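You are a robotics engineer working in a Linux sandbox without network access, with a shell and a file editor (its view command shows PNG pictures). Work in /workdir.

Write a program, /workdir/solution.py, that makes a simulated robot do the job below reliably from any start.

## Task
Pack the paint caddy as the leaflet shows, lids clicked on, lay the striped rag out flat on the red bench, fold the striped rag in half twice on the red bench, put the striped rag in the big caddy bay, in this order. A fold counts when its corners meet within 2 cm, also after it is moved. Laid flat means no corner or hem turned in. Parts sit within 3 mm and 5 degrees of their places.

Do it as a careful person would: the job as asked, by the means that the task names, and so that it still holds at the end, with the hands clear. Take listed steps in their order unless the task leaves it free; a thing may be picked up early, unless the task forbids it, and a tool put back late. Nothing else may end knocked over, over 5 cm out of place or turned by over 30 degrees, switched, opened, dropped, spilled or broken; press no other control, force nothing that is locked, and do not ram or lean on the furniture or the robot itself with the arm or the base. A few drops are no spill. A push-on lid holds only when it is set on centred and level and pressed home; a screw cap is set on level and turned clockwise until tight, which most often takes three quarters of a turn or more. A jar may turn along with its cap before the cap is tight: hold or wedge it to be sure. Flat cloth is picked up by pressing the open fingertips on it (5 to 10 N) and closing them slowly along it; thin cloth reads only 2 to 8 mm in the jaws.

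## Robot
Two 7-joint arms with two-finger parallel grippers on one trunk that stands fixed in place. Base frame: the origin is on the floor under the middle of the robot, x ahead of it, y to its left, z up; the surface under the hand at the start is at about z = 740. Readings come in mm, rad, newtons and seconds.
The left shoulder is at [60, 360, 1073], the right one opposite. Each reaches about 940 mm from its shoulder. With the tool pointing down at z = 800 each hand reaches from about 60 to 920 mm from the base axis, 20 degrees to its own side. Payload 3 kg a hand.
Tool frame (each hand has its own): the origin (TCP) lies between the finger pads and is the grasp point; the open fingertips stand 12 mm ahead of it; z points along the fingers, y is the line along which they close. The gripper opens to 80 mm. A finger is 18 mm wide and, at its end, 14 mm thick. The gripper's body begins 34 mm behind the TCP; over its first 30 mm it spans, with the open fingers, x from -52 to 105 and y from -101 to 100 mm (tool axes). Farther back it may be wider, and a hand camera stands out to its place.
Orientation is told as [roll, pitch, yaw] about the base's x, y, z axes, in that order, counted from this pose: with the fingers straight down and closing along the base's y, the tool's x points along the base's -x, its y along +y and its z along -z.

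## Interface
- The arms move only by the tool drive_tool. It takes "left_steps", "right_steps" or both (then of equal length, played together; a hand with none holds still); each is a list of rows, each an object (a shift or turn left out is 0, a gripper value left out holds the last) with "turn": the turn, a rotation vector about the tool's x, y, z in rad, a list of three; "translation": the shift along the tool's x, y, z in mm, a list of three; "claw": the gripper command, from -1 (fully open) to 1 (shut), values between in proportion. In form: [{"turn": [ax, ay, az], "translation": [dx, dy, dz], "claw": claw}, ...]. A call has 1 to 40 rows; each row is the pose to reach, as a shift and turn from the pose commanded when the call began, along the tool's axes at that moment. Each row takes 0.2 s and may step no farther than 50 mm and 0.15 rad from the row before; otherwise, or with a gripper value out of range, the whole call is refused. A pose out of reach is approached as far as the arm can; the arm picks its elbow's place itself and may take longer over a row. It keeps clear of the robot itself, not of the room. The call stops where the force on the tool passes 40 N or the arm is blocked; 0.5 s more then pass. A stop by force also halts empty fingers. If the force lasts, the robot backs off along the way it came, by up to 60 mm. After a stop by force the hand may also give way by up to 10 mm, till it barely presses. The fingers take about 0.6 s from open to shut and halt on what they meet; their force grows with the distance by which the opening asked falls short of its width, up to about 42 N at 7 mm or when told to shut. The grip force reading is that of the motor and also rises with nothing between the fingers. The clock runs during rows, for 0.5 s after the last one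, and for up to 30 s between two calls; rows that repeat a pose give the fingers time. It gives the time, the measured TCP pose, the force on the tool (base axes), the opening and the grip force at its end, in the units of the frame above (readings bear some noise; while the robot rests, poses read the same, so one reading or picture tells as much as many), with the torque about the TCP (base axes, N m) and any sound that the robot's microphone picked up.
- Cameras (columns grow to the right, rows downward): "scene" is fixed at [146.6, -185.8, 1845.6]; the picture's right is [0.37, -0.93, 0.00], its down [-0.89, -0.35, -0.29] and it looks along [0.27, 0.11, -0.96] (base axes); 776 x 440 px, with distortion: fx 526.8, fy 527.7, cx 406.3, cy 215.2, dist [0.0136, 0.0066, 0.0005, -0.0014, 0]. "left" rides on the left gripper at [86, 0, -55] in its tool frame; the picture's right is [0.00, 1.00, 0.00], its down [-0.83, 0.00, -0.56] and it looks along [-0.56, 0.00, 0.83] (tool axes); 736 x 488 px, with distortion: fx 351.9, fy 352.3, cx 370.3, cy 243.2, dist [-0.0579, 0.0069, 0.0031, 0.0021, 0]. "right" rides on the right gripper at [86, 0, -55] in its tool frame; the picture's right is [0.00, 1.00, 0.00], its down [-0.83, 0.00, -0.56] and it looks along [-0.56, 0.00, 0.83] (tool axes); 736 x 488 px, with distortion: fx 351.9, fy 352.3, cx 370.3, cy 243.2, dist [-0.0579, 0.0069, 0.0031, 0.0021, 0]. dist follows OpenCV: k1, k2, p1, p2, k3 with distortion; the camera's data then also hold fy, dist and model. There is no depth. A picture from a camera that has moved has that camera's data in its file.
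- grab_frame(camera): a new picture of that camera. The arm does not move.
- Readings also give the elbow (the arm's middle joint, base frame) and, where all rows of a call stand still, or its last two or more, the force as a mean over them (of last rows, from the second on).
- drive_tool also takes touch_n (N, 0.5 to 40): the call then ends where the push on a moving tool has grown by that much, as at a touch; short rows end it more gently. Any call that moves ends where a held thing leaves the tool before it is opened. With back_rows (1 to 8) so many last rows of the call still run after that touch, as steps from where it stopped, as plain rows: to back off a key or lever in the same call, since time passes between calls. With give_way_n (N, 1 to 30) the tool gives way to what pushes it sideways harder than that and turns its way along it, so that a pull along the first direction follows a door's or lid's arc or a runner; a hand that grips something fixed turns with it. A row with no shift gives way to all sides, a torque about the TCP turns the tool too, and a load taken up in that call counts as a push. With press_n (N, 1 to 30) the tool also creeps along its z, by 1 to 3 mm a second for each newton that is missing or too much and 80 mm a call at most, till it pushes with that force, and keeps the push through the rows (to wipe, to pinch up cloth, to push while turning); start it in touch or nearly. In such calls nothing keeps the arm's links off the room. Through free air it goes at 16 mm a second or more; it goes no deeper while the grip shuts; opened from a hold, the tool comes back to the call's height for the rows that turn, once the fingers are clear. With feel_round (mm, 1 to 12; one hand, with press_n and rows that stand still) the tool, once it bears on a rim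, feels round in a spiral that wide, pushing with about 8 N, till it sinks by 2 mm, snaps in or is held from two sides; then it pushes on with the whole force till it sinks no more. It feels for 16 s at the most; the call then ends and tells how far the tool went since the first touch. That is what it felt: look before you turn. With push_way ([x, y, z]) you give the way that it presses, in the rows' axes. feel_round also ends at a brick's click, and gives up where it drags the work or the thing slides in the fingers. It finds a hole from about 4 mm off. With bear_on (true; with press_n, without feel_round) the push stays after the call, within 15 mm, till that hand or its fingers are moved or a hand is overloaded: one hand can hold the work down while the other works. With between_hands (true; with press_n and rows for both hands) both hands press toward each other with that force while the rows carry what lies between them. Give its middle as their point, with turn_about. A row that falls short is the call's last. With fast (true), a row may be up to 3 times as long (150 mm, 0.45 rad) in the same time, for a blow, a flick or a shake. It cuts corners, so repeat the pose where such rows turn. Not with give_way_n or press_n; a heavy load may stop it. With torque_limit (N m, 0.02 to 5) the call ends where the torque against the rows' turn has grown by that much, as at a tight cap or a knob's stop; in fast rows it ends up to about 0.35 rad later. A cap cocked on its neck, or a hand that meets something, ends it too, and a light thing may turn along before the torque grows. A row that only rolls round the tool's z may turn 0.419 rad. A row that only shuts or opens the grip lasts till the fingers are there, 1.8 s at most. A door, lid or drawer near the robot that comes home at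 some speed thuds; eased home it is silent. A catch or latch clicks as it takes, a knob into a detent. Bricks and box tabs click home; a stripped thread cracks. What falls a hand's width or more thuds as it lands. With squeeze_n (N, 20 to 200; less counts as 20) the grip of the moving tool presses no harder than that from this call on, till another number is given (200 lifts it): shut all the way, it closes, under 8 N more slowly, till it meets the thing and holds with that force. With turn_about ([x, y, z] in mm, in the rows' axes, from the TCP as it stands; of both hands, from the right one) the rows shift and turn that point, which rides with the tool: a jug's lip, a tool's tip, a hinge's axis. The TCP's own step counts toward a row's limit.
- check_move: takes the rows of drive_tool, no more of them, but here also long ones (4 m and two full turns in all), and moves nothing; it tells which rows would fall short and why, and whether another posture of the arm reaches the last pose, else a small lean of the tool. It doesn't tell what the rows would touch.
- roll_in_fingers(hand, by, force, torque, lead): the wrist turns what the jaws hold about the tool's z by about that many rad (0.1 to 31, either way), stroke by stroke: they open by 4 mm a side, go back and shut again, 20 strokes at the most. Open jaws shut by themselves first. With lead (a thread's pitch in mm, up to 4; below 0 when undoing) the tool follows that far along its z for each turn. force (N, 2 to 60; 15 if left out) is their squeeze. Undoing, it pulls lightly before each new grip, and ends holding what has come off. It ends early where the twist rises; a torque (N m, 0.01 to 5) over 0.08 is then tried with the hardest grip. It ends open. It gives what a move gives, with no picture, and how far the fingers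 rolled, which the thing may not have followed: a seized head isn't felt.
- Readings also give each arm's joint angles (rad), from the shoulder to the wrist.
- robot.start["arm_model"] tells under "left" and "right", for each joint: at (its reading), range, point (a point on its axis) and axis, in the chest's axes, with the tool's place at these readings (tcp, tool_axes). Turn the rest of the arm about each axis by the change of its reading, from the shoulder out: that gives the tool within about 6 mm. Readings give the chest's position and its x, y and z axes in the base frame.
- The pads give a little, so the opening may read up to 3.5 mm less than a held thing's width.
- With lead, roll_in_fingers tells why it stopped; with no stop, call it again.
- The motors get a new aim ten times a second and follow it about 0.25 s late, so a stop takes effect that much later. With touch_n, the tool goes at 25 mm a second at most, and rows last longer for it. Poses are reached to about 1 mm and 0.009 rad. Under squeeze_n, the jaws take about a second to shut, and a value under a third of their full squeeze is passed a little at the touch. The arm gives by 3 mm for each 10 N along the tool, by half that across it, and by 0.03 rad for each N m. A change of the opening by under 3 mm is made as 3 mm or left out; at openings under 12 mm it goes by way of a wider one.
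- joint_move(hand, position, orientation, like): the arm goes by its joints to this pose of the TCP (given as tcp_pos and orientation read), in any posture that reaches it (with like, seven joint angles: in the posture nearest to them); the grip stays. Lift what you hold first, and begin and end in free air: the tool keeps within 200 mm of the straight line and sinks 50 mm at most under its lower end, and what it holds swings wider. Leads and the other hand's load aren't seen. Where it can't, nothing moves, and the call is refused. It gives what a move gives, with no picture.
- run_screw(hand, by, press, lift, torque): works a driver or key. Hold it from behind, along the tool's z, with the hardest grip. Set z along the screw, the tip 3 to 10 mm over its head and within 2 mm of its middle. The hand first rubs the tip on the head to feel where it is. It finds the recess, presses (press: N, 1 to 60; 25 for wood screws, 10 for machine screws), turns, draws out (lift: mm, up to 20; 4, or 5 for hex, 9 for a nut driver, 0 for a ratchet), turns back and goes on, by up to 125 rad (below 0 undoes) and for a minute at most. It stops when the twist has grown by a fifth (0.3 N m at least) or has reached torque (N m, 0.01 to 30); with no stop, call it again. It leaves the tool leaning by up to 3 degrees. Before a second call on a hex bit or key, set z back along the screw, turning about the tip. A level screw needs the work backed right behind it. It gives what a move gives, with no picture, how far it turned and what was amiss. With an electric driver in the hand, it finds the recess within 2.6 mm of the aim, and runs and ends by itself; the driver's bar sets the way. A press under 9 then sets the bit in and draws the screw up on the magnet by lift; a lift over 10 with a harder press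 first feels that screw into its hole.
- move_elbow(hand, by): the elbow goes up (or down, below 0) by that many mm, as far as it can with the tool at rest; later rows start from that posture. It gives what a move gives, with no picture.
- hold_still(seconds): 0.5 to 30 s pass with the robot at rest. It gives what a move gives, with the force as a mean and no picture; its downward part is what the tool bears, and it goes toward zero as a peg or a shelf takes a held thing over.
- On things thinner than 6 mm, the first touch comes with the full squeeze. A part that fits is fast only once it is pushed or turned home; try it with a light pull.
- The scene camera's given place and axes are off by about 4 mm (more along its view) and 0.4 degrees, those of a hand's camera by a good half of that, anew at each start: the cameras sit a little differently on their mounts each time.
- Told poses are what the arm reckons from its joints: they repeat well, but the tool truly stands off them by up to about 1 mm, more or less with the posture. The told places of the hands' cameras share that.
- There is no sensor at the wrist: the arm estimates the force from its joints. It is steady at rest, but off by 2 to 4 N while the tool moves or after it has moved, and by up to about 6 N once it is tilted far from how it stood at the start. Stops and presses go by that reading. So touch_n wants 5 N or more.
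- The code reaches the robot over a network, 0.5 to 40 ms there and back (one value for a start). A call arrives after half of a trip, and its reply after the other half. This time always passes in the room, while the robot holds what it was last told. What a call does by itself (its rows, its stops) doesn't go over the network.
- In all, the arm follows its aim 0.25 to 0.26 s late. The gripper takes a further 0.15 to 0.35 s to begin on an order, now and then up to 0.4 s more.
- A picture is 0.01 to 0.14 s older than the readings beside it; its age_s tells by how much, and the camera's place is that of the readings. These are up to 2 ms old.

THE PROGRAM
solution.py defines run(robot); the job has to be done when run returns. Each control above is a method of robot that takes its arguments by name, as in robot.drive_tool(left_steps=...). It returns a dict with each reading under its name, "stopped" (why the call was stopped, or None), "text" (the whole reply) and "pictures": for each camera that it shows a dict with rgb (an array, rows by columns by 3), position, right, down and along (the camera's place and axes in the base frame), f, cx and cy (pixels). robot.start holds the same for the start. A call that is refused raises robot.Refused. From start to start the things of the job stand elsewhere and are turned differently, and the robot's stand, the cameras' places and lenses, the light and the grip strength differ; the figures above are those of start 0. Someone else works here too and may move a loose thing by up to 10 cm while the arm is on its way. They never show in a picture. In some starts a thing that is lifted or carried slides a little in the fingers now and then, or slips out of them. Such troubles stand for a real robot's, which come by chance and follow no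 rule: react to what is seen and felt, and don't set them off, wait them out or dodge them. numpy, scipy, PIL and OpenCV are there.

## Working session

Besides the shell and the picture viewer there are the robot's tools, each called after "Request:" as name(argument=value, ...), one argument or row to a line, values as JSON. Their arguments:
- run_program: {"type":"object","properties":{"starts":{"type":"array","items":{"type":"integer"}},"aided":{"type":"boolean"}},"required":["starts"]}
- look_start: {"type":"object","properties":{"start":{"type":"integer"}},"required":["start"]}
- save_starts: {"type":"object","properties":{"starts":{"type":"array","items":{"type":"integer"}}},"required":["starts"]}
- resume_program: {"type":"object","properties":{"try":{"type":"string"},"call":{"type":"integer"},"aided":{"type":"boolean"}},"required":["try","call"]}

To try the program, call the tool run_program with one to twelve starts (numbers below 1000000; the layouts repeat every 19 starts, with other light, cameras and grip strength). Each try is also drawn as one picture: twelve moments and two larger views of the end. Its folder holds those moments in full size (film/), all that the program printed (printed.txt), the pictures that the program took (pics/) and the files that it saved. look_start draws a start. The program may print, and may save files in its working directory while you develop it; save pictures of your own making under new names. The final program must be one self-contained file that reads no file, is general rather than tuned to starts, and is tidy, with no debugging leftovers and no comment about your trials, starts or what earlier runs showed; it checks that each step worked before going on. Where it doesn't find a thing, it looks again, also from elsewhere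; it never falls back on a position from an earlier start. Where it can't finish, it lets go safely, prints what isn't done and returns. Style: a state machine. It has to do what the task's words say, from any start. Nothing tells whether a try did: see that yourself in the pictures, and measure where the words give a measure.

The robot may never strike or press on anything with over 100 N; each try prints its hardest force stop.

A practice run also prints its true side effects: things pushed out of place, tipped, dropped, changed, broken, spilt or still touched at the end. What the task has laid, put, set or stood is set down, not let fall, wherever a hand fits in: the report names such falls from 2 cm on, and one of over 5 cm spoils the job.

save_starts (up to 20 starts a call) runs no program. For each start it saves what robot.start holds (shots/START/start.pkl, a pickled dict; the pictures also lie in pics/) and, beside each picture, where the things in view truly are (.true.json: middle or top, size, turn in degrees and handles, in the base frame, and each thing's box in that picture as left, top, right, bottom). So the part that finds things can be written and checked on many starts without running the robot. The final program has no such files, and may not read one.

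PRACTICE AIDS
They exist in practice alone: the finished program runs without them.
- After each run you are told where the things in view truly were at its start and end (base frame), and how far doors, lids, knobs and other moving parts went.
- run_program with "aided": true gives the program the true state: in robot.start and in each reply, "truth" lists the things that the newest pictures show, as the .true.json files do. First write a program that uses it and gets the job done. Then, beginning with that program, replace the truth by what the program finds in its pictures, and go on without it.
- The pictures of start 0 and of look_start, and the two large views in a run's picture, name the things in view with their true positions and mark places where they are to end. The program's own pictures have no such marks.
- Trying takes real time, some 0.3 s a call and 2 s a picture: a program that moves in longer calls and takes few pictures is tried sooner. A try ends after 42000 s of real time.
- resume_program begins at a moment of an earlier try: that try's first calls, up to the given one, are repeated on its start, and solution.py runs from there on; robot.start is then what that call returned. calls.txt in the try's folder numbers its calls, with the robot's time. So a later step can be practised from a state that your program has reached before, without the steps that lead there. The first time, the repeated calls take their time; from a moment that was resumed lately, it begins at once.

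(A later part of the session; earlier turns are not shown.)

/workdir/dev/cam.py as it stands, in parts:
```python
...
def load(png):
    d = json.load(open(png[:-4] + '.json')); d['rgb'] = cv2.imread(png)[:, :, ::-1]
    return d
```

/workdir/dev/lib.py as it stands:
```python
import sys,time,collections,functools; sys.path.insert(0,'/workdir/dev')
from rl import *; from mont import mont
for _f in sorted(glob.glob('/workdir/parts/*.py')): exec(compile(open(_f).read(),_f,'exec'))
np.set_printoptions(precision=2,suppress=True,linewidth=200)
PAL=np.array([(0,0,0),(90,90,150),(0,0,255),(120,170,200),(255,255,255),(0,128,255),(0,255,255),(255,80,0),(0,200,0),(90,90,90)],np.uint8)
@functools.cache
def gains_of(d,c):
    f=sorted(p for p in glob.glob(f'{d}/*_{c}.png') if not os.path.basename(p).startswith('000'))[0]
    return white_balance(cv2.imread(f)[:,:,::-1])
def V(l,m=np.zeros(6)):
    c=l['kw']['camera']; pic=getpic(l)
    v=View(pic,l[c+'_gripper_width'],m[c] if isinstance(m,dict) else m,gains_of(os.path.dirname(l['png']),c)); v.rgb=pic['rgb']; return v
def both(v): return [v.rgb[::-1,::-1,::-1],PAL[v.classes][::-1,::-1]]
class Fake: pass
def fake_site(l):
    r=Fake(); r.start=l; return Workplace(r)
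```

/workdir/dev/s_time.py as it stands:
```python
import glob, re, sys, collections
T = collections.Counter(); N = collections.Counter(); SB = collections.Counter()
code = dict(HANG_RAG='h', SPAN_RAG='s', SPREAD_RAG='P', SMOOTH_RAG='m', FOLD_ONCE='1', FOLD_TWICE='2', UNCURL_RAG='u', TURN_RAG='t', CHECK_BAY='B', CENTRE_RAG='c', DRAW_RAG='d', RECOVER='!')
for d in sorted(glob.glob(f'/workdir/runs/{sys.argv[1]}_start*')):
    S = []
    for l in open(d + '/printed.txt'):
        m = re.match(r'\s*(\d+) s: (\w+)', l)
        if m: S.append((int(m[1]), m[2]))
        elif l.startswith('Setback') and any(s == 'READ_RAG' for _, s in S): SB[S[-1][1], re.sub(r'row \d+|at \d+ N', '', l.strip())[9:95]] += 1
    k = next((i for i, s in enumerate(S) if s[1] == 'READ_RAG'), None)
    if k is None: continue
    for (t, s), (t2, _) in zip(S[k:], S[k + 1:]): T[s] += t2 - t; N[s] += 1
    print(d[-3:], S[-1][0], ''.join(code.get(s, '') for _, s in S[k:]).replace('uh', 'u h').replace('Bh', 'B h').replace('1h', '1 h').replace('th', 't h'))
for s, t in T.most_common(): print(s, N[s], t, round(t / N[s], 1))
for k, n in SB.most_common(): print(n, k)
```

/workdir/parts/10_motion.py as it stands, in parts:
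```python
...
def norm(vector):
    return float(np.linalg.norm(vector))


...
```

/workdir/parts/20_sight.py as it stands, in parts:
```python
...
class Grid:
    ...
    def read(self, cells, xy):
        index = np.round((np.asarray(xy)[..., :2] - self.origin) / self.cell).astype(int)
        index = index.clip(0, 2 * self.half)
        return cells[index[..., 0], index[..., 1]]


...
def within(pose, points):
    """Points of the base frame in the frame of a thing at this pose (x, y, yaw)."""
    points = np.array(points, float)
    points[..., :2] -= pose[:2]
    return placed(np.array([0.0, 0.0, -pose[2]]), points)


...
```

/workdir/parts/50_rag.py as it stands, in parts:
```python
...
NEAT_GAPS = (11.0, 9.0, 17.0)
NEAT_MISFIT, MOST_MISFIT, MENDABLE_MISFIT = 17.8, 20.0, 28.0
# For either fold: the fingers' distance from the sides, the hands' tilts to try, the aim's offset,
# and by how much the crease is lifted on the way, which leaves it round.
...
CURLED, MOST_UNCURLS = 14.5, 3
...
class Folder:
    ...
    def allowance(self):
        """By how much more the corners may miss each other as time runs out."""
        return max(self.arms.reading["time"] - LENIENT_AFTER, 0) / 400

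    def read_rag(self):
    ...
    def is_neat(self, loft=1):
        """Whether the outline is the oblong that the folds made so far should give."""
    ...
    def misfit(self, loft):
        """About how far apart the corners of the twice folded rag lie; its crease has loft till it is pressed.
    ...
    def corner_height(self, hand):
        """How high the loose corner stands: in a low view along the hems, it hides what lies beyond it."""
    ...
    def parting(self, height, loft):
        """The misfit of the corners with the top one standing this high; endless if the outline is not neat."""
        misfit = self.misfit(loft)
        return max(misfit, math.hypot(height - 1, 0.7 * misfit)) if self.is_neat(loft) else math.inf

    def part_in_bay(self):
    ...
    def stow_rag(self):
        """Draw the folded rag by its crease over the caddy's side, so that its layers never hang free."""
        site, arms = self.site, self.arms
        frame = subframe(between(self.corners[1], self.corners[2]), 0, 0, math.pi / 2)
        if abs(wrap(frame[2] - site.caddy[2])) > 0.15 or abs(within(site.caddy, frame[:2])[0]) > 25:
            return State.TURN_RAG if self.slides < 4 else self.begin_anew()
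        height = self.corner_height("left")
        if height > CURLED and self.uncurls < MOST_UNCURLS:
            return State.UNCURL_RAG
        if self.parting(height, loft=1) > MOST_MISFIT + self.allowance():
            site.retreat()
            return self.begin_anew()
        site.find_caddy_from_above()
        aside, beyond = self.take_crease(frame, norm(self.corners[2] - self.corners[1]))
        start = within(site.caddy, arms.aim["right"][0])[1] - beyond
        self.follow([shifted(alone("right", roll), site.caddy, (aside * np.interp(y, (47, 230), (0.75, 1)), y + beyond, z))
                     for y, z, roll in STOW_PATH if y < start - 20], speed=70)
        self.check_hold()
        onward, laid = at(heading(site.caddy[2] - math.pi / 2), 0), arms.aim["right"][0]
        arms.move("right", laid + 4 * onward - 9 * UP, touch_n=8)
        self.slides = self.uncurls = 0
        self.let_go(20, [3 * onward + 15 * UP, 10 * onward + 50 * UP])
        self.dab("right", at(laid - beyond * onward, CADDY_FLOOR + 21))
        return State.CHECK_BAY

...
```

```bash
cd /workdir/dev; cat > t_all2.py <<'EOF'
from lib import *
R=pickle.load(open('/workdir/data/all_folds.pkl','rb'))
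def dist(c,k=3): return np.linalg.norm((c[:,None]-c)[...,:k],axis=2).max()
cyc=collections.defaultdict(list)
for r in R: cyc[r['d'],r['cyc']].append(r)
rows=[]
for k,rs in cyc.items():
    f1=[r for r in rs if r['folds']==1]; be=[r for r in rs if r['folds']==2 and not r['bay']]; ba=[r for r in rs if r['bay']]
    if ba: be=[r for r in be if r['n']<ba[0]['n']]
    rows.append((k,f1[-1] if f1 else None,be[-1] if be else None,ba[-1] if ba else None))
for tag,ix in (('bench',2),('bay',3)):
    print(tag)
    Q=[row for row in rows if row[ix] and row[ix]['size'] and row[ix]['misfit']<24]
    for row in sorted(Q,key=lambda row:row[ix]['misfit']):
        r=row[ix]; c=r['c']; loc=within(r['frame'],c[:,:2]); o=np.argsort(c[:,2])
        s=r['sides']-int(not r['bay'])*np.array([(4,4),(6,1)])
        print(row[0][0][:3],row[0][0][9:],row[0][1],'N' if r['neat'] else '-',f"{r['misfit']:5.1f} xy {dist(c,2):4.0f} 3d {dist(c):3.0f}",'x',loc[o,0].round().astype(int),'y',loc[o,1].round().astype(int),'z',(c[o,2]-r['ground']).astype(int),s.ravel().round().astype(int),int(r['gaps'][3]),f"be {row[2]['misfit']:.0f}" if tag=='bay' and row[2] else '', '<<<' if dist(c,2)>19.5 else '')
    print(len(Q),'of',sum(row[ix] is not None for row in rows))
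EOF
python3 t_all2.py
```

```text
bench
066 258 1 N   7.6 xy  186 3d 187 x [  1   1   2 147] y [  -5   -4   -4 -118] z [ 1  3  4 25] [151 146 216 210] 5  <<<
059 189 2 N   9.0 xy    7 3d   7 x [5 5 0 5] y [-11  -7 -12  -7] z [2 4 6 7] [148 147 216 221] 5  
041 150 2 N   9.2 xy   11 3d  12 x [10  7  0  6] y [-2 -6 -6 -5] z [1 3 6 8] [151 148 221 217] 3  
059 171 1 N   9.6 xy    9 3d  14 x [ 4  2 11  4] y [ -5 -10  -7  -5] z [ 2  3 13 14] [146 148 221 216] 3  
062 222 1 N   9.6 xy   10 3d  16 x [ 8  4 14  9] y [-5 -3  0 -7] z [ 1  1  2 15] [149 151 216 215] 5  
059 180 2 N  10.0 xy   11 3d  11 x [ 9 -2  7  8] y [-7 -7 -8 -6] z [1 3 3 8] [148 151 217 220] 5  
041 137 1 N  10.4 xy   11 3d  12 x [ 3  2  1 11] y [-10 -13  -8  -5] z [1 2 3 6] [149 146 218 220] 5  
059 173 2 N  10.8 xy   13 3d  17 x [12  1 10 13] y [ -3  -2 -10  -5] z [ 1  2  2 13] [150 152 218 217] 1  
059 176 2 N  10.9 xy   12 3d  13 x [ 6 12  0  8] y [-2  3  0 -4] z [ 1  2  3 12] [151 152 220 217] 2  
059 187 1 N  11.0 xy   12 3d  13 x [0 3 1 5] y [-14  -5  -3  -3] z [1 1 3 5] [150 147 219 222] 5  
041 148 1 N  11.1 xy    9 3d  13 x [7 8 2 9] y [-10 -10  -3  -4] z [ 1  5  8 12] [149 151 219 221] 3  
042 162 3 N  11.4 xy   14 3d  17 x [16 14  2 15] y [ 1  0 -2 -6] z [ 1  1  6 16] [149 153 219 214] 2  
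062 222 2 N  11.5 xy   12 3d  12 x [ 7 10 13  1] y [-6 -4 -4 -4] z [1 2 6 8] [153 148 219 216] 2  
062 211 2 N  11.5 xy   14 3d  15 x [ 3 -1  5 10] y [ -8 -14  -6  -5] z [1 4 5 7] [148 146 216 219] 6  
059 182 3 N  11.6 xy    9 3d  16 x [11 11 13  4] y [-2 -2 -1 -4] z [ 1  3  8 15] [150 151 219 219] 2  
066 270 1 N  11.8 xy   16 3d  19 x [12 17  1 17] y [-4  0 -3 -4] z [ 1  1  9 19] [151 153 218 215] 2  
066 269 1 N  11.8 xy   15 3d  16 x [12  9 -3  6] y [ 0 -4 -3 -4] z [1 2 4 5] [150 151 222 214] 2  
042 169 6 N  12.8 xy   29 3d  29 x [16 29  6 10] y [ -5 -18   0  -7] z [ 1  3  7 15] [150 153 216 219] 4  <<<
062 213 2 N  13.0 xy   10 3d  11 x [ 7  8 15  5] y [-4  0 -4 -3] z [ 2  3  9 13] [148 151 214 216] 3  
066 267 1 N  13.1 xy   13 3d  17 x [11  8  2 15] y [-8 -7 -5 -4] z [ 1  5 10 17] [148 154 218 214] 2  
062 225 1 N  13.6 xy   17 3d  17 x [12  1 15  9] y [-1 -6  3 -4] z [ 4  4  5 13] [144 152 218 218] 7  
042 168 4 N  13.6 xy   17 3d  18 x [14 14 11 -1] y [-1 -3 -7 -9] z [1 3 9 9] [146 152 221 216] 7  
041 148 3 N  14.3 xy   22 3d  25 x [ 2  3 -1 20] y [ -2  -9 -14  -9] z [ 3  3  6 18] [150 149 216 223] 3  <<<
062 211 1 N  14.5 xy   17 3d  17 x [ 1  2  1 12] y [-10  -8 -21  -8] z [1 3 3 5] [146 147 216 222] 6  
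042 157 3 N  15.0 xy   14 3d  16 x [11  7  4 17] y [-3 -1 -2 -4] z [ 1  2  7 14] [148 153 218 216] 1  
041 145 1 N  15.3 xy   13 3d  17 x [ 5  3 12  3] y [-12 -14  -4  -9] z [ 1  2 12 14] [149 150 218 223] 5  
042 165 1 N  15.4 xy   14 3d  19 x [15  7  5  9] y [  1  -9  -9 -12] z [ 3  4  7 16] [147 151 218 224] 9  
066 268 1 N  15.4 xy   21 3d  23 x [ 7  9 -1 14] y [  1  -5   1 -14] z [ 1  4  6 16] [149 152 215 214] 1  <<<
041 141 1 N  15.6 xy   18 3d  18 x [ 3 15  2  0] y [ -8  -2  -4 -12] z [2 5 5 7] [148 151 217 219] 4  
042 157 1 N  15.7 xy   12 3d  13 x [11  3  8 16] y [ -2 -10  -8 -10] z [1 2 5 7] [145 152 220 222] 8  
062 213 1 N  15.9 xy   12 3d  13 x [ 9  7 13  1] y [-8 -4 -3 -4] z [ 1  3  8 11] [149 156 217 219] 1  
042 156 2 N  16.1 xy   15 3d  16 x [ 1 14 11  9] y [ -6   1  -2 -10] z [ 1  1  2 12] [151 154 221 218] 5  
059 178 3 N  16.1 xy   16 3d  20 x [11 11  1 16] y [ -8 -12  -2  -9] z [ 1  3  4 16] [147 153 215 223] 4  
059 189 1 N  16.2 xy   16 3d  17 x [ 5 10  4 18] y [-15  -4  -5  -5] z [2 4 5 8] [148 152 218 219] 2  
066 271 1 N  16.3 xy   10 3d  14 x [ 9  5  3 13] y [-9 -9 -4 -3] z [ 1  3  5 13] [150 154 215 223] 4  
059 172 2 N  16.3 xy   12 3d  16 x [15 14 15  3] y [-4 -5 -1 -5] z [ 1  2  4 11] [150 156 217 219] 5  
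059 172 1 N  16.4 xy   15 3d  17 x [17 13 14  2] y [-2 -2  0 -3] z [1 2 6 9] [150 157 218 218] 2  
062 225 2 N  16.5 xy   13 3d  13 x [10  4 10  3] y [ -8 -15  -5  -7] z [2 5 5 8] [147 154 218 223] 7  
041 135 1 N  16.8 xy   17 3d  18 x [15 13 13  0] y [ -6   0  -5 -10] z [ 2  5  6 10] [147 154 218 220] 8  
059 185 2 N  16.8 xy   23 3d  23 x [ 4 11 17 18] y [  1   4 -19   0] z [1 3 5 8] [146 150 215 215] 6  <<<
062 216 1 N  16.9 xy   15 3d  18 x [11 11  1 16] y [-2 -4  0 -1] z [ 1  3  6 15] [153 156 220 214] 0  
042 169 1 N  17.0 xy   20 3d  20 x [ 3 21 14  8] y [-6  1  0 -9] z [ 1  1  2 13] [146 155 216 222] 8  <<<
059 178 2 N  17.3 xy   12 3d  13 x [ 6  3 -1 11] y [-10  -5  -2  -5] z [1 3 5 7] [151 151 215 222] 1  
062 214 2 N  17.4 xy   20 3d  21 x [ 9 11 20  1] y [-2 -2 -5 -2] z [ 3  4  9 14] [151 153 215 214] 0  <<<
066 263 1 N  17.5 xy   15 3d  15 x [17 15  3 18] y [ 0 -5 -2 -3] z [1 1 6 8] [150 157 216 216] 3  
041 151 1 -  17.8 xy   22 3d  22 x [10 15  3  6] y [-11  -1  -4 -20] z [3 4 5 7] [149 153 219 224] 4  <<<
041 143 1 -  18.2 xy   15 3d  16 x [ 4  4  2 11] y [-15 -12   0  -2] z [ 5  7 12 13] [147 151 216 225] 2  
042 168 1 -  18.3 xy   13 3d  18 x [ 9 12  2 13] y [ -2   2  -4 -11] z [ 1  1  7 13] [150 156 219 216] 3  
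059 171 3 -  18.7 xy   24 3d  26 x [11 14  4 11] y [-26  -5  -3 -22] z [ 1  2 10 17] [148 152 225 223] 1  <<<
066 264 1 -  18.8 xy   18 3d  22 x [18  6 13 20] y [ -6   0 -18  -2] z [ 1  3  3 17] [156 157 216 220] 5  
059 182 2 -  19.0 xy   22 3d  23 x [ 5  4 -1 18] y [ -9 -10 -13  -2] z [ 2  3 11 17] [150 152 222 220] 10  <<<
062 220 1 -  19.2 xy   20 3d  21 x [ 3  5  0 20] y [-7 -6 -5 -3] z [1 2 2 8] [148 150 214 218] 5  <<<
059 178 1 -  19.2 xy   25 3d  25 x [ 1 26 25 12] y [-6 -5  1 -4] z [1 1 4 5] [150 157 216 218] 8  <<<
041 139 1 -  19.4 xy   15 3d  15 x [12  9  0 14] y [-14 -10  -7  -2] z [1 2 3 5] [154 153 218 226] 6  
062 219 2 -  20.0 xy   22 3d  22 x [11  3 23 20] y [-2 -6  3 -8] z [1 5 6 9] [150 154 212 215] 6  <<<
042 158 2 -  20.6 xy   23 3d  24 x [15 26  3 20] y [-2  0 -2 -3] z [1 2 6 6] [152 159 218 212] 2  <<<
042 155 2 -  20.8 xy   22 3d  26 x [16 10  4 20] y [ -3 -21   0  -7] z [ 1  4  6 23] [155 154 220 226] 3  <<<
062 219 1 -  21.2 xy   21 3d  22 x [24 20 17  3] y [-3 -2 -3 -3] z [1 2 5 6] [155 160 218 215] 1  <<<
041 151 2 -  21.2 xy   22 3d  22 x [11 10 24  2] y [ -3 -10 -14 -19] z [ 5  6  6 10] [138 147 215 228] 10  <<<
041 135 2 -  21.4 xy   13 3d  13 x [ 8  3  7 12] y [-16  -4 -14 -10] z [1 1 3 8] [149 153 215 228] 5  
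059 183 2 -  22.0 xy   15 3d  15 x [14 10  2 15] y [ -4  -1  -4 -12] z [1 2 7 8] [150 158 219 215] 4  
042 168 2 -  22.0 xy   16 3d  23 x [11 11  2 14] y [  2  -1  -7 -14] z [ 2  4  5 18] [147 155 217 218] 7  
059 171 2 -  22.3 xy   30 3d  31 x [14 17  2 32] y [-15  -7  -9  -8] z [ 3  3 10 17] [144 157 223 219] 6  <<<
041 148 2 -  22.8 xy   24 3d  25 x [ 5  6  2 16] y [-12  -6 -24  -5] z [ 1  9 10 15] [149 151 217 228] 6  <<<
041 145 3 -  23.0 xy   60 3d  61 x [ 6 -1 20 59] y [ -9  -9 -10 -15] z [ 3 10 15 20] [150 152 214 220] 7  <<<
041 140 1 -  23.2 xy   27 3d  27 x [ 0  0 15 -2] y [ -8 -22   1  -3] z [1 3 4 5] [153 150 220 227] 2  <<<
66 of 87
bay
042 162 3 N   5.8 xy   11 3d  18 x [ 8  7 -2  9] y [ 2  1 -3 -5] z [ 1  2 10 18] [150 149 217 216] 2 be 11 
066 269 1 N   6.1 xy   10 3d  11 x [ 8  6 -2  3] y [ 0 -5 -3 -5] z [1 2 4 6] [151 149 219 216] 2 be 12 
041 148 1 N   6.9 xy    6 3d  12 x [5 4 2 3] y [-5 -6  1 -2] z [ 1  7  9 12] [150 149 220 219] 2 be 11 
062 222 1 N   8.0 xy    9 3d  21 x [10  5  1  6] y [ 1 -3 -1 -5] z [ 1  1  2 21] [152 150 217 217] 3 be 10 
059 176 2 N   8.4 xy   11 3d  17 x [12  8  1  4] y [ 0 -3 -1 -6] z [ 1  1  3 15] [151 150 219 219] 2 be 11 
066 270 1 N   8.5 xy   10 3d  14 x [11 15  5  8] y [-11 -10 -11  -3] z [ 1  1  4 11] [154 148 220 217] 6 be 12 
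042 156 2 N   9.5 xy   11 3d  15 x [9 1 7 3] y [ 0 -5 -1 -8] z [ 1  2  2 12] [152 150 219 220] 5 be 16 
059 173 2 N   9.9 xy    9 3d  13 x [4 4 1 9] y [-3 -9  0 -3] z [ 1  2  4 13] [149 149 217 219] 3 be 11 
042 168 4 N   9.9 xy   18 3d  20 x [17 16  0  7] y [ 1  0 -7 -5] z [ 1  4  9 12] [150 150 218 217] 5 be 14 
059 182 3 N  10.2 xy    6 3d  13 x [7 7 5 2] y [-2 -3 -2 -5] z [ 2  3 12 14] [150 151 219 220] 2 be 12 
059 189 2 N  10.4 xy   10 3d  11 x [ 4  8 -2  0] y [ -4 -10  -7  -4] z [2 2 6 7] [149 148 217 222] 2 be 9 
041 150 2 N  10.7 xy    7 3d   9 x [9 8 2 4] y [ 0 -4 -2 -3] z [1 3 6 8] [151 150 222 218] 1 be 9 
042 169 1 N  11.0 xy   14 3d  18 x [15 10  2  5] y [ 0  0 -7 -8] z [ 1  2  3 14] [149 150 216 221] 6 be 17 
062 225 1 N  11.2 xy   14 3d  15 x [ 6  8 -3  3] y [-2  2 -7 -3] z [ 4  5  9 16] [149 152 219 220] 2 be 14 
062 222 2 N  11.7 xy   12 3d  13 x [ 1  2 12  0] y [-6 -4 -3 -4] z [1 2 7 9] [153 147 217 218] 2 be 12 
066 267 1 N  11.8 xy   11 3d  13 x [ 8  3 -1  5] y [-8 -6 -1 -9] z [ 1  4  7 13] [150 150 217 213] 1 be 13 
059 187 1 N  12.0 xy   10 3d  10 x [ 3  2 -1 -1] y [ -6 -14  -4  -4] z [1 2 3 4] [154 148 221 223] 3 be 11 
062 213 2 N  12.2 xy   11 3d  16 x [ 1  0 10  5] y [-6 -3 -2 -5] z [ 4  6 13 19] [152 148 215 218] 2 be 13 
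041 135 1 N  12.9 xy   14 3d  15 x [12 10  6  0] y [ -5   0  -3 -10] z [ 4  7 10 12] [149 152 218 221] 5 be 17 
041 145 1 N  12.9 xy   10 3d  16 x [4 3 2 2] y [ -9 -12  -5  -2] z [ 2  3 13 15] [152 149 220 223] 0 be 15 
041 148 3 N  13.1 xy   17 3d  25 x [ 4 10  5 18] y [  0 -10 -12  -9] z [ 1  3  4 20] [152 150 217 222] 4 be 14 
059 178 2 N  13.6 xy   12 3d  13 x [ 1 -1  0  9] y [ -9 -11  -1  -5] z [1 2 6 7] [153 150 215 221] 1 be 17 
066 271 1 N  14.4 xy   11 3d  13 x [ 3  1 -1  6] y [-11  -3 -10  -1] z [1 2 3 9] [151 151 218 223] 5 be 16 
059 180 2 N  14.6 xy    8 3d   9 x [8 6 0 5] y [-8 -8 -6 -5] z [1 3 4 7] [149 152 216 222] 5 be 10 
066 258 1 N  15.3 xy   12 3d  13 x [ 2  0  2 10] y [ -9 -12  -8  -4] z [1 2 3 6] [153 148 219 219] 10 be 8 
062 225 2 N  15.9 xy   11 3d  11 x [ 4 -2  3  0] y [ -9 -15  -5  -7] z [2 6 8 9] [149 152 222 224] 5 be 16 
059 172 2 N  16.2 xy   12 3d  15 x [ 9  8 12  1] y [-1 -5 -1 -6] z [ 1  2  5 13] [153 156 219 216] 3 be 16 
042 168 2 N  16.8 xy   18 3d  24 x [14 13  3 21] y [  3   1  -6 -10] z [ 1  3 10 20] [147 157 215 218] 4 be 22 
059 172 1 N  17.0 xy   13 3d  13 x [11  7 14  1] y [ 0 -4 -1 -4] z [2 3 6 9] [155 157 218 214] 2 be 16 
062 213 1 N  17.0 xy   17 3d  18 x [ 0  0 13 -2] y [-12 -11  -1 -10] z [ 1  3  8 12] [154 149 216 221] 7 be 16 
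059 183 2 N  17.4 xy   13 3d  14 x [ 9  5 17  4] y [-3 -3 -4 -4] z [ 1  9 11 14] [151 156 216 216] 2 be 22 
062 214 2 -  18.1 xy   17 3d  18 x [ 1  4 18  2] y [-2 -1 -4 -2] z [ 5  7  9 18] [147 150 216 216] 1 be 17 
042 165 1 -  18.3 xy   21 3d  23 x [ 1  2  4 21] y [-5  2 -4 -8] z [ 8  8 13 17] [146 151 218 216] 2 be 15 <<<
062 211 2 -  18.3 xy   20 3d  20 x [ 1  6 -2 14] y [-10  -3 -12  -1] z [1 5 6 6] [150 150 217 222] 7 be 12 <<<
041 143 1 -  18.6 xy   14 3d  17 x [2 2 1 4] y [-15 -11  -1  -2] z [ 6  8 10 16] [148 150 217 227] 0 be 18 
066 263 1 -  18.6 xy   17 3d  17 x [10 13  1 18] y [-5 -3 -3 -4] z [ 2  3  9 10] [151 158 217 214] 2 be 18 
042 168 1 -  19.3 xy   18 3d  22 x [ 3  4  4 20] y [ 0 -1 -3 -6] z [ 1  3  8 14] [146 147 215 220] 3 be 18 
062 211 1 -  19.6 xy   23 3d  23 x [-3  3 -1 13] y [-15  -6 -22  -4] z [1 3 4 4] [152 148 217 224] 6 be 14 <<<
041 139 1 -  20.5 xy    9 3d  13 x [ 6  4 -1  6] y [-13 -10  -7  -5] z [ 1  5  6 11] [149 152 216 227] 6 be 19 
042 169 6 -  21.5 xy   31 3d  32 x [17 30  6 16] y [ -8 -22  -2  -5] z [ 1  2 10 17] [152 157 211 222] 3 be 13 <<<
041 141 1 -  22.1 xy   21 3d  21 x [ 1 19  3  1] y [ -9  -1  -4 -11] z [4 5 6 7] [146 153 217 221] 5 be 16 <<<
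059 189 1 -  22.2 xy   21 3d  22 x [ 2  5  4 21] y [-14  -8  -1  -4] z [3 4 6 9] [151 155 213 219] 2 be 16 <<<
041 148 2 -  22.2 xy   26 3d  31 x [ 1  8  3 25] y [ -9  -2 -20  -5] z [ 1 10 13 20] [146 153 213 226] 7 be 23 <<<
059 178 3 -  22.5 xy   20 3d  24 x [ 7 10 -1 19] y [-8 -9 -2 -6] z [ 1  3  5 17] [148 155 212 218] 2 be 16 <<<
059 185 2 -  22.8 xy   23 3d  23 x [ 2  7 17 21] y [ -3  -2 -21  -2] z [ 1  3  5 12] [148 153 217 215] 7 be 17 <<<
059 178 1 -  23.7 xy   18 3d  18 x [17 16  1 18] y [-4  1 -9 -5] z [1 3 6 6] [143 160 215 221] 8 be 19 
46 of 72
```

```bash
cd /workdir/dev; cat > t_all3.py <<'EOF'
from lib import *
R=pickle.load(open('/workdir/data/all_folds.pkl','rb'))
def dist(c,k=3): return np.linalg.norm((c[:,None]-c)[...,:k],axis=2).max()
cyc=collections.defaultdict(list)
for r in R: cyc[r['d'],r['cyc']].append(r)
rows=[]
def brief(r):
    if r is None: return None
    c=r['c'].copy(); c[:,2]=np.minimum(c[:,2]-r['ground'],14)
    return dict(m=r['misfit'],neat=r['neat'],h=c[:,2].max(),t=dist(c))
for k,rs in cyc.items():
    be=[r for r in rs if r['folds']==2 and not r['bay']]; ba=[r for r in rs if r['bay']]
    if ba: be=[r for r in be if r['n']<ba[0]['n']]
    be=[r for r in be if not(r['neat'] and dist(r['c'])>100)]
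    if be: rows.append((k,brief(be[-1]),brief(ba[-1]) if ba else None))
print(len(rows))
for f in (0.7,0.85,1.0):
  for tb in (20,19,18,17,16,15):
    P=lambda r:max(r['m'],math.hypot(r['h']-1,f*r['m'])) if r['neat'] else 99
    A=[r for r in rows if P(r[1])<tb]; S=[r for r in A if r[2]]; B=[r for r in S if P(r[2])<20]
    worst=np.array([max(r[1]['t'],r[2]['t']) for r in B])
    print(f,tb,'bench pass',len(A),'over',sum(r[1]['t']>19.5 for r in A),'| stowed',len(S),'bay pass',len(B),'rate',round(len(A)/len(rows)*len(B)/len(S),2),'worst',np.sort(worst)[::-1][:6].round(1),'mean',worst.mean().round(1),'sd',worst.std().round(1))
EOF
python3 t_all3.py; python3 s_time.py 067 | tail -16;  python3 s_time.py 065 | tail -16
```

```text
86
0.7 20 bench pass 44 over 6 | stowed 44 bay pass 28 rate 0.33 worst [23.  20.2 19.6 18.1 17.8 17.7] mean 15.5 sd 2.8
0.7 19 bench pass 44 over 6 | stowed 44 bay pass 28 rate 0.33 worst [23.  20.2 19.6 18.1 17.8 17.7] mean 15.5 sd 2.8
0.7 18 bench pass 44 over 6 | stowed 44 bay pass 28 rate 0.33 worst [23.  20.2 19.6 18.1 17.8 17.7] mean 15.5 sd 2.8
0.7 17 bench pass 39 over 5 | stowed 39 bay pass 27 rate 0.31 worst [23.  20.2 19.6 18.1 17.8 17.7] mean 15.6 sd 2.8
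0.7 16 bench pass 25 over 1 | stowed 25 bay pass 18 rate 0.21 worst [19.6 18.1 17.8 17.2 16.6 16.4] mean 14.9 sd 2.4
0.7 15 bench pass 15 over 0 | stowed 15 bay pass 11 rate 0.13 worst [19.6 16.6 16.4 15.6 14.9 12.9] mean 14.1 sd 2.5
0.85 20 bench pass 44 over 6 | stowed 44 bay pass 28 rate 0.33 worst [23.  20.2 19.6 18.1 17.8 17.7] mean 15.5 sd 2.8
0.85 19 bench pass 42 over 5 | stowed 42 bay pass 28 rate 0.33 worst [23.  20.2 19.6 18.1 17.8 17.7] mean 15.5 sd 2.8
0.85 18 bench pass 35 over 3 | stowed 35 bay pass 25 rate 0.29 worst [23.  19.6 18.1 17.8 17.7 17.2] mean 15.3 sd 2.8
0.85 17 bench pass 29 over 2 | stowed 29 bay pass 20 rate 0.23 worst [19.6 18.1 17.8 17.7 17.2 17.1] mean 15.0 sd 2.5
0.85 16 bench pass 17 over 0 | stowed 17 bay pass 11 rate 0.13 worst [19.6 16.6 16.4 15.6 14.9 12.9] mean 14.1 sd 2.5
0.85 15 bench pass 12 over 0 | stowed 12 bay pass 9 rate 0.1 worst [19.6 16.4 15.6 12.9 12.7 12.7] mean 13.8 sd 2.7
1.0 20 bench pass 36 over 3 | stowed 36 bay pass 23 rate 0.27 worst [23.  19.6 18.1 17.7 17.2 17.1] mean 15.2 sd 2.8
1.0 19 bench pass 31 over 2 | stowed 31 bay pass 20 rate 0.23 worst [19.6 18.1 17.2 17.1 16.6 16.4] mean 14.6 sd 2.3
1.0 18 bench pass 23 over 0 | stowed 23 bay pass 16 rate 0.19 worst [19.6 18.1 16.6 16.4 15.8 15.6] mean 14.4 sd 2.4
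1.0 17 bench pass 17 over 0 | stowed 17 bay pass 11 rate 0.13 worst [19.6 16.6 16.4 15.6 14.9 12.9] mean 14.1 sd 2.5
1.0 16 bench pass 12 over 0 | stowed 12 bay pass 9 rate 0.1 worst [19.6 16.4 15.6 12.9 12.7 12.7] mean 13.8 sd 2.7
1.0 15 bench pass 8 over 0 | stowed 8 bay pass 6 rate 0.07 worst [15.6 12.9 12.7 11.9 11.2 11.2] mean 12.6 sd 1.5
TURN_RAG 29 318 11.0
RECOVER 25 249 10.0
CHECK_BAY 25 183 7.3
CENTRE_RAG 7 63 9.0
DRAW_RAG 7 63 9.0
6 ('SPREAD_RAG', 'a hand fell short of its aim')
4 ('SPREAD_RAG', "the rag's edge does not come taut")
3 ('HANG_RAG', 'the move was stopped (stopped in  (left hand): the held thing left the tool; the comma')
3 ('HANG_RAG', 'the rag is not in the left hand')
2 ('SPREAD_RAG', 'the move was stopped (stopped in  (right hand): the held thing left the tool; the comm')
2 ('SPAN_RAG', 'the move was stopped (stopped in  (right hand): the held thing left the tool; the comm')
1 ('SPREAD_RAG', 'the rag is not in the left hand')
1 ('SMOOTH_RAG', 'the move was stopped (stopped in  (left hand): the force on the tool passed its limit ')
1 ('STOW_RAG', 'the move was stopped (stopped in  (right hand): the force on the tool passed its limit')
1 ('SPREAD_RAG', 'the move was stopped (stopped in  (left hand): the held thing left the tool; the comma')
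1 ('READ_RAG', 'the rag is not in the right hand')
CHECK_BAY 18 287 15.9
TURN_RAG 23 253 11.0
RECOVER 34 175 5.1
CENTRE_RAG 8 75 9.4
DRAW_RAG 7 64 9.1
9 ('HANG_RAG', 'the rag is not in the left hand')
8 ('SPREAD_RAG', 'a hand fell short of its aim')
5 ('HANG_RAG', 'the move was stopped (stopped in  (left hand): the held thing left the tool; the comma')
4 ('HANG_RAG', 'the move was stopped (stopped in  (left hand): the force on the tool passed its limit ')
2 ('READ_RAG', 'the move was stopped (stopped in  (left hand): the force on the tool passed its limit ')
1 ('SPAN_RAG', 'the move was stopped (stopped in  (right hand): the held thing left the tool; the comm')
1 ('SPAN_RAG', 'a hand fell short of its aim')
1 ('READ_RAG', 'the rag is not in the right hand')
1 ('SPAN_RAG', 'the move was stopped (stopped in  (left hand): the held thing left the tool; the comma')
1 ('SPREAD_RAG', "the rag's edge does not come taut")
1 ('SMOOTH_RAG', 'the move was stopped (stopped in  (left hand): the force on the tool passed its limit ')
```

```bash
cd /workdir; cp parts/50_rag.py dev/50_rag_067.py.txt; cp parts/30_cell.py dev/30_cell_067.py.txt; grep -n -B3 -A3 "LENIENT_AFTER\|PATIENCE" parts/30_cell.py; grep -n "LENIENT_AFTER\|PATIENCE\|MARGIN" parts/*.py; cat dev/t_flow.py | head -70; for d in runs/067_start*; do echo -n "$d "; grep -c FOLD_TWICE $d/printed.txt | tr '\n' ' '; grep ' s: ' $d/printed.txt | tail -1; done
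```

```text
33-
34-
35-# Seconds after which a less neat fold will do, and after which nothing is begun anew.
36:LENIENT_AFTER, PATIENCE = 7700.0, 11000.0
37-BENCH_HALF = np.array([350.0, 625.0])
38-BARE = (BENCH, RED)
39-NOT_BARE = votes(set(range(HIDDEN)) - set(BARE))
--
71-        self.clutter = np.zeros((0, 3))
72-
73-    def out_of_time(self):
74:        return self.arms.reading["time"] > PATIENCE
75-
76-    def look(self, hand):
77-        picture = self.robot.grab_frame(camera=hand)["pictures"][hand]
parts/30_cell.py:36:LENIENT_AFTER, PATIENCE = 7700.0, 11000.0
parts/30_cell.py:74:        return self.arms.reading["time"] > PATIENCE
parts/50_rag.py:304:        return max(self.arms.reading["time"] - LENIENT_AFTER, 0) / 400
from mksite import *
for d in sorted(glob.glob('/workdir/data/066_start2*')):
    try: site,S=mksite(d)
    except Exception: continue
    for tag in ('STOW_RAG','CHECK_BAY'):
        idx=[i for i,(s,l) in enumerate(S) if s.startswith(tag)]
        if not idx: continue
        i=idx[0]; j=i if tag=='CHECK_BAY' else max(k for k in range(i) if S[k][0].startswith('READ_RAG') and S[k][1]['kw']['camera']=='left')
        pics=[l for s,l in S[j:j+4]]; f=Folder(site); site.arms.reading=pics[0]; site.arms.aim={h:site.arms.pose(h) for h in HANDS}
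        def play(rows,**o):
            for h,r in rows.items(): site.arms.aim[h]=r[-1][:2]
        def look(h):
            l=pics.pop(0) if len(pics)>1 else pics[0]; site.arms.reading=l; return V(l,site.mounts)
        site.arms.play=play; site.look=look; site.arms.unwind=lambda *a:None; site.robot.Refused=KeyError; site.busy=[]
        f.folds,f.yaw,f.uncurls,f.hangs=2,site.caddy[2]-math.pi/2,1,1
        try:
            if tag=='STOW_RAG':
                f.spot=np.array(tr(pics[0],'striped rag')['centre'][:2]); r=[f.read_rag()]
                if r[0] is State.STOW_RAG: r.append(f.stow_rag())
            else: r=[f.check_bay()]
        except Setback as e: r=[e]
        print(d[-3:],tag,r,f.done)
runs/067_start283 4  1888 s: CHECK_BAY
runs/067_start284 1   735 s: CHECK_BAY
runs/067_start285 1   868 s: CHECK_BAY
runs/067_start286 2  2056 s: CHECK_BAY
runs/067_start287 1   595 s: CHECK_BAY
runs/067_start288 6  4442 s: CHECK_BAY
runs/067_start289 1   718 s: CHECK_BAY
runs/067_start290 1  1088 s: CHECK_BAY
runs/067_start291 8  3960 s: CHECK_BAY
runs/067_start292 5  4151 s: CHECK_BAY
runs/067_start293 13  4919 s: READ_RAG
runs/067_start294 2  1351 s: CHECK_BAY
```

```bash
cd /workdir; cat > /tmp/p68.py <<'EOF'
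def sub(path, old, new):
    s = open(path).read(); assert s.count(old) == 1, (path, old); open(path, 'w').write(s.replace(old, new))
C, R = 'parts/30_cell.py', 'parts/50_rag.py'
sub(C, '''# Seconds after which a less neat fold will do, and after which nothing is begun anew.
LENIENT_AFTER, PATIENCE = 7700.0, 11000.0
''', '''# Seconds after which nothing is begun anew.
PATIENCE = 11000.0
''')
sub(R, '''NEAT_MISFIT, MOST_MISFIT, MENDABLE_MISFIT = 17.8, 20.0, 28.0
''', '''NEAT_MISFIT, SAFE_MISFIT, MOST_MISFIT, MENDABLE_MISFIT = 17.8, 19.0, 20.0, 28.0
# Seconds till which a fold is done again unless it is safely neat, and after which a less neat one will do.
CHOOSY_TILL, LENIENT_AFTER = 4500.0, 7700.0
''')
sub(R, '''        """By how much more the corners may miss each other as time runs out."""
        return max(self.arms.reading["time"] - LENIENT_AFTER, 0) / 400
''', '''        """By how much more the corners may miss each other: less than nothing at first, more as time runs out."""
        now = self.arms.reading["time"]
        return SAFE_MISFIT - MOST_MISFIT if now < CHOOSY_TILL else max(now - LENIENT_AFTER, 0) / 400
''')
sub(R, '''        misfit = self.misfit(loft)
        return max(misfit, math.hypot(height - 1, 0.7 * misfit)) if self.is_neat(loft) else math.inf
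''', '''        return math.hypot(height - 1, self.misfit(loft)) if self.is_neat(loft) else math.inf

    def wants_uncurling(self, height, loft):
        """Whether the top corner stands high, or is all that keeps the corners from meeting safely."""
        return self.uncurls < MOST_UNCURLS and (height > CURLED or SAFE_MISFIT < self.parting(height, loft) < math.inf)
''')
sub(R, '''        height = self.corner_height("left")
        if height > CURLED and self.uncurls < MOST_UNCURLS:
''', '''        height = self.corner_height("left")
        if self.wants_uncurling(height, loft=1):
''')
sub(R, '''                if height > CURLED and self.uncurls < MOST_UNCURLS:
''', '''                if self.wants_uncurling(height, loft=0):
''')
EOF
python3 /tmp/p68.py; cd dev; sed -e "s/        f.folds,f.yaw,f.uncurls,f.hangs=2/        H=[]; ch=f.corner_height; f.corner_height=lambda h:(H.append(ch(h)),H[-1])[1]\n&/" -e "s/print(d\[-3:\],tag,r,f.done)/c=np.array(tr(S[j][1],'striped rag')['own_corners'],float); lo=int(tag=='STOW_RAG'); print(d[-3:],tag,[getattr(x,'name',x) for x in r],f.done,'h',H,'true h',c[:,2].max()-(740 if lo else 746),'misfit',round(f.misfit(lo),1) if f.corners is not None else '','true3d',np.linalg.norm(c[:,None]-c,axis=2).max().round())/" t_flow.py > t_flow2.py; time python3 t_flow2.py
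```

```text
257 STOW_RAG ['STOW_RAG', 'HANG_RAG'] 0 h [np.float64(14.5)] true h 8.0 misfit 25.8 true3d 27.0
257 CHECK_BAY ['CENTRE_RAG'] 0 h [] true h 11.0 misfit 75.5 true3d 36.0
258 STOW_RAG [Setback('the caddy is not to be seen')] 3 h [np.float64(10.0)] true h 25.0 misfit 9.7 true3d 187.0
258 CHECK_BAY ['CENTRE_RAG'] 0 h [] true h 59.0 misfit 19.6 true3d 14.0
261 STOW_RAG ['STOW_RAG', 'HANG_RAG'] 0 h [np.float64(13.5)] true h 5.0 misfit 26.1 true3d 28.0
261 CHECK_BAY ['UNCURL_RAG'] 0 h [np.float64(15.5)] true h 7.0 misfit 24.7 true3d 25.0
263 STOW_RAG ['STOW_RAG', 'HANG_RAG'] 0 h [np.float64(14.5)] true h 8.0 misfit 17.5 true3d 15.0
263 CHECK_BAY ['CENTRE_RAG'] 0 h [] true h 48.0 misfit 30.6 true3d 20.0
264 STOW_RAG ['STOW_RAG', 'UNCURL_RAG'] 2 h [np.float64(21.0)] true h 17.0 misfit 18.8 true3d 22.0
264 CHECK_BAY ['CENTRE_RAG'] 0 h [] true h 19.0 misfit 40.2 true3d 35.0
267 STOW_RAG ['STOW_RAG', 'UNCURL_RAG'] 3 h [np.float64(19.0)] true h 19.0 misfit 14.1 true3d 20.0
267 CHECK_BAY ['CENTRE_RAG'] 0 h [] true h 20.0 misfit 21.9 true3d 24.0
268 STOW_RAG ['STOW_RAG', 'UNCURL_RAG'] 2 h [np.float64(26.5)] true h 26.0 misfit 17.9 true3d 36.0
268 CHECK_BAY ['CENTRE_RAG'] 0 h [] true h 60.0 misfit 29.5 true3d 18.0
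269 STOW_RAG [Setback('the rag is not in the right hand')] 3 h [np.float64(11.5)] true h 5.0 misfit 11.8 true3d 16.0
269 CHECK_BAY ['DONE'] 0 h [np.float64(12.0)] true h 6.0 misfit 6.8 true3d 11.0
270 STOW_RAG ['STOW_RAG', 'UNCURL_RAG'] 3 h [np.float64(20.5)] true h 19.0 misfit 11.8 true3d 19.0
270 CHECK_BAY ['UNCURL_RAG'] 0 h [np.float64(20.5)] true h 19.0 misfit 2.2 true3d 18.0
271 STOW_RAG ['STOW_RAG', 'UNCURL_RAG'] 3 h [np.float64(15.5)] true h 13.0 misfit 16.3 true3d 14.0
271 CHECK_BAY ['UNCURL_RAG'] 0 h [np.float64(20.5)] true h 18.0 misfit 13.9 true3d 19.0
real	0m6.316s
user	0m6.041s
sys	0m0.377s
```

```bash
cd /workdir/dev; cat t_h.py | head -40; grep -h -i "height\|HIGH" ../data/066_start*/printed.txt | grep -v '#' | cut -c1-170 | head -80
```

```text
from mksite import *
E=[]
for d in sorted(glob.glob('/workdir/data/066_*')):
    f=d+'/heights.pkl'
    if not os.path.exists(f): f=f.replace('/data/','/runs/')
    if not os.path.exists(f): continue
    S=states(d); P={l['n']:l for s,l in S}
    with open(f,'rb') as g:
        while True:
            try: r=pickle.load(g)
            except EOFError: break
            l=P[r['n']]; v=View(getpic(l),l[r['hand']+'_gripper_width'],r['mount'],r['gains'])
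            hs=[]
            for aside in (min(r['top'][1],15),np.clip(r['top'][1]+4,6,15)):
                up=placed(r['frame'],[[(x,-aside,r['ground']+z) for x in range(-10,40)] for z in np.arange(0,40,.5)])
                w=tint(v.colours_at(up),2); b,_=ndimage.label(ndimage.binary_opening(w<.65*np.median(w[-12:]),np.ones((2,2))))
                hs.append(.5*np.isin(b,b[0][b[0]>0]).any(axis=1).sum())
            c=r['true']; c=c[np.linalg.norm(c[:,:2],axis=1)<45]
            d3=np.linalg.norm(c[:,None]-c,axis=2).max()
            print(d[-3:],r['hand'],hs,'true',c[:,2].max().round(1),'misfit',round(r['misfit'],1),'xy',np.linalg.norm((c[:,None]-c)[...,:2],axis=2).max().round(1),'3d',d3.round(1),'parting',round(max(r['misfit'],math.hypot(hs[1]-1,.7*r['misfit'])),1),len(c))
            E.append(np.array(hs)-c[:,2].max())
E=np.array(E); print(E.mean(0),E.std(0),E.min(0),E.max(0))
```

```bash
cd /workdir/dev; python3 t_h.py | sed 's/np.float64//g'
```

```text
257 left [(13.0), (14.5)] true 8.0 misfit 25.3 xy 26.4 3d 26.6 parting 25.3 4
257 right [(13.5), (13.5)] true 10.0 misfit 73.2 xy 35.5 3d 35.6 parting 73.2 4
258 left [(7.5), (10.0)] true 3.0 misfit 9.6 xy 4.5 3d 4.6 parting 11.2 3
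258 left [(7.0), (9.5)] true 3.0 misfit 6.8 xy 5.1 3d 5.5 parting 9.7 3
258 left [(6.5), (9.5)] true 3.0 misfit 14.5 xy 5.8 3d 6.0 parting 14.5 3
258 left [(10.0), (12.5)] true 4.0 misfit 7.7 xy 1.4 3d 3.2 parting 12.7 3
258 right [(14.5), (16.5)] true 13.0 misfit 13.1 xy 11.7 3d 16.1 parting 18.0 4
258 right [(10.5), (13.5)] true 6.0 misfit 13.9 xy 12.2 3d 12.8 parting 15.8 4
261 left [(11.5), (13.5)] true 5.0 misfit 26.1 xy 27.5 3d 27.7 parting 26.1 4
261 right [(13.5), (15.5)] true 7.0 misfit 26.3 xy 25.3 3d 25.3 parting 26.3 4
263 left [(12.5), (14.5)] true 8.0 misfit 16.1 xy 15.0 3d 15.2 parting 17.6 4
263 right [(11.5), (14.0)] true 10.0 misfit 18.7 xy 17.0 3d 17.1 parting 18.7 4
264 left [(19.5), (21.5)] true 17.0 misfit 19.5 xy 18.4 3d 22.4 parting 24.6 4
264 right [(19.5), (21.5)] true 19.0 misfit 40.4 xy 30.4 3d 35.3 parting 40.4 4
264 right [(10.0), (15.5)] true 10.0 misfit 28.9 xy 26.4 3d 27.9 parting 28.9 4
267 left [(19.5), (20.5)] true 19.0 misfit 17.7 xy 17.2 3d 20.4 parting 23.1 4
267 left [(12.0), (14.0)] true 14.0 misfit 12.4 xy 13.0 3d 14.3 parting 15.6 4
267 left [(14.5), (16.5)] true 12.0 misfit 10.9 xy 13.9 3d 14.8 parting 17.3 4
267 left [(17.5), (19.5)] true 17.0 misfit 13.2 xy 13.0 3d 16.8 parting 20.7 4
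267 right [(18.0), (18.0)] true 20.0 misfit 21.0 xy 19.2 3d 23.8 parting 22.5 4
267 right [(17.0), (17.0)] true 16.0 misfit 19.4 xy 19.7 3d 20.3 parting 21.0 4
267 right [(10.5), (12.5)] true 13.0 misfit 11.8 xy 10.6 3d 12.2 parting 14.2 4
267 right [(13.5), (15.5)] true 16.0 misfit 9.4 xy 13.5 3d 16.2 parting 15.9 4
267 right [(10.5), (12.5)] true 13.0 misfit 12.1 xy 11.3 3d 12.8 parting 14.3 4
268 left [(25.0), (26.5)] true 26.0 misfit 17.9 xy 28.8 3d 35.9 parting 28.4 4
268 left [(11.0), (16.0)] true 17.0 misfit 8.7 xy 18.6 3d 22.1 parting 16.2 4
268 left [(10.5), (16.0)] true 17.0 misfit 10.8 xy 20.6 3d 23.9 parting 16.8 4
268 left [(15.5), (17.0)] true 16.0 misfit 15.5 xy 20.5 3d 22.8 parting 19.3 4
268 right [(13.5), (17.5)] true 18.0 misfit 11.9 xy 18.0 3d 22.0 parting 18.5 4
268 right [(13.0), (17.0)] true 16.0 misfit 11.8 xy 19.7 3d 21.7 parting 18.0 4
268 right [(13.5), (17.0)] true 12.0 misfit 10.3 xy 13.9 3d 14.2 parting 17.5 4
268 right [(19.0), (24.0)] true 10.0 misfit 24.3 xy 23.0 3d 23.6 parting 28.6 4
269 left [(8.0), (11.0)] true 5.0 misfit 11.9 xy 15.3 3d 15.6 parting 13.0 4
269 right [(9.5), (12.0)] true 6.0 misfit 6.6 xy 10.4 3d 10.9 parting 11.9 4
270 left [(18.5), (20.5)] true 19.0 misfit 13.9 xy 16.3 3d 18.9 parting 21.8 4
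270 right [(18.5), (20.5)] true 19.0 misfit 2.2 xy 10.0 3d 18.3 parting 19.6 4
270 right [(16.0), (19.0)] true 18.0 misfit 9.1 xy 11.2 3d 17.5 parting 19.1 4
270 right [(15.5), (18.5)] true 17.0 misfit 8.3 xy 11.7 3d 17.9 parting 18.4 4
270 right [(16.0), (17.5)] true 17.0 misfit 11.4 xy 11.0 3d 16.9 parting 18.3 4
270 right [(9.5), (13.5)] true 11.0 misfit 9.0 xy 10.0 3d 14.1 parting 14.0 4
271 left [(14.0), (15.5)] true 13.0 misfit 16.3 xy 10.0 3d 14.1 parting 18.5 4
271 right [(19.0), (20.5)] true 18.0 misfit 13.8 xy 11.4 3d 19.4 parting 21.8 4
271 right [(14.5), (16.5)] true 12.0 misfit 11.0 xy 11.7 3d 15.7 parting 17.3 4
271 right [(11.0), (12.5)] true 9.0 misfit 16.0 xy 11.4 3d 13.2 parting 16.1 4
[0.97 3.36] [3.33 3.31] [-6.5 -2. ] [ 9. 14.]
```

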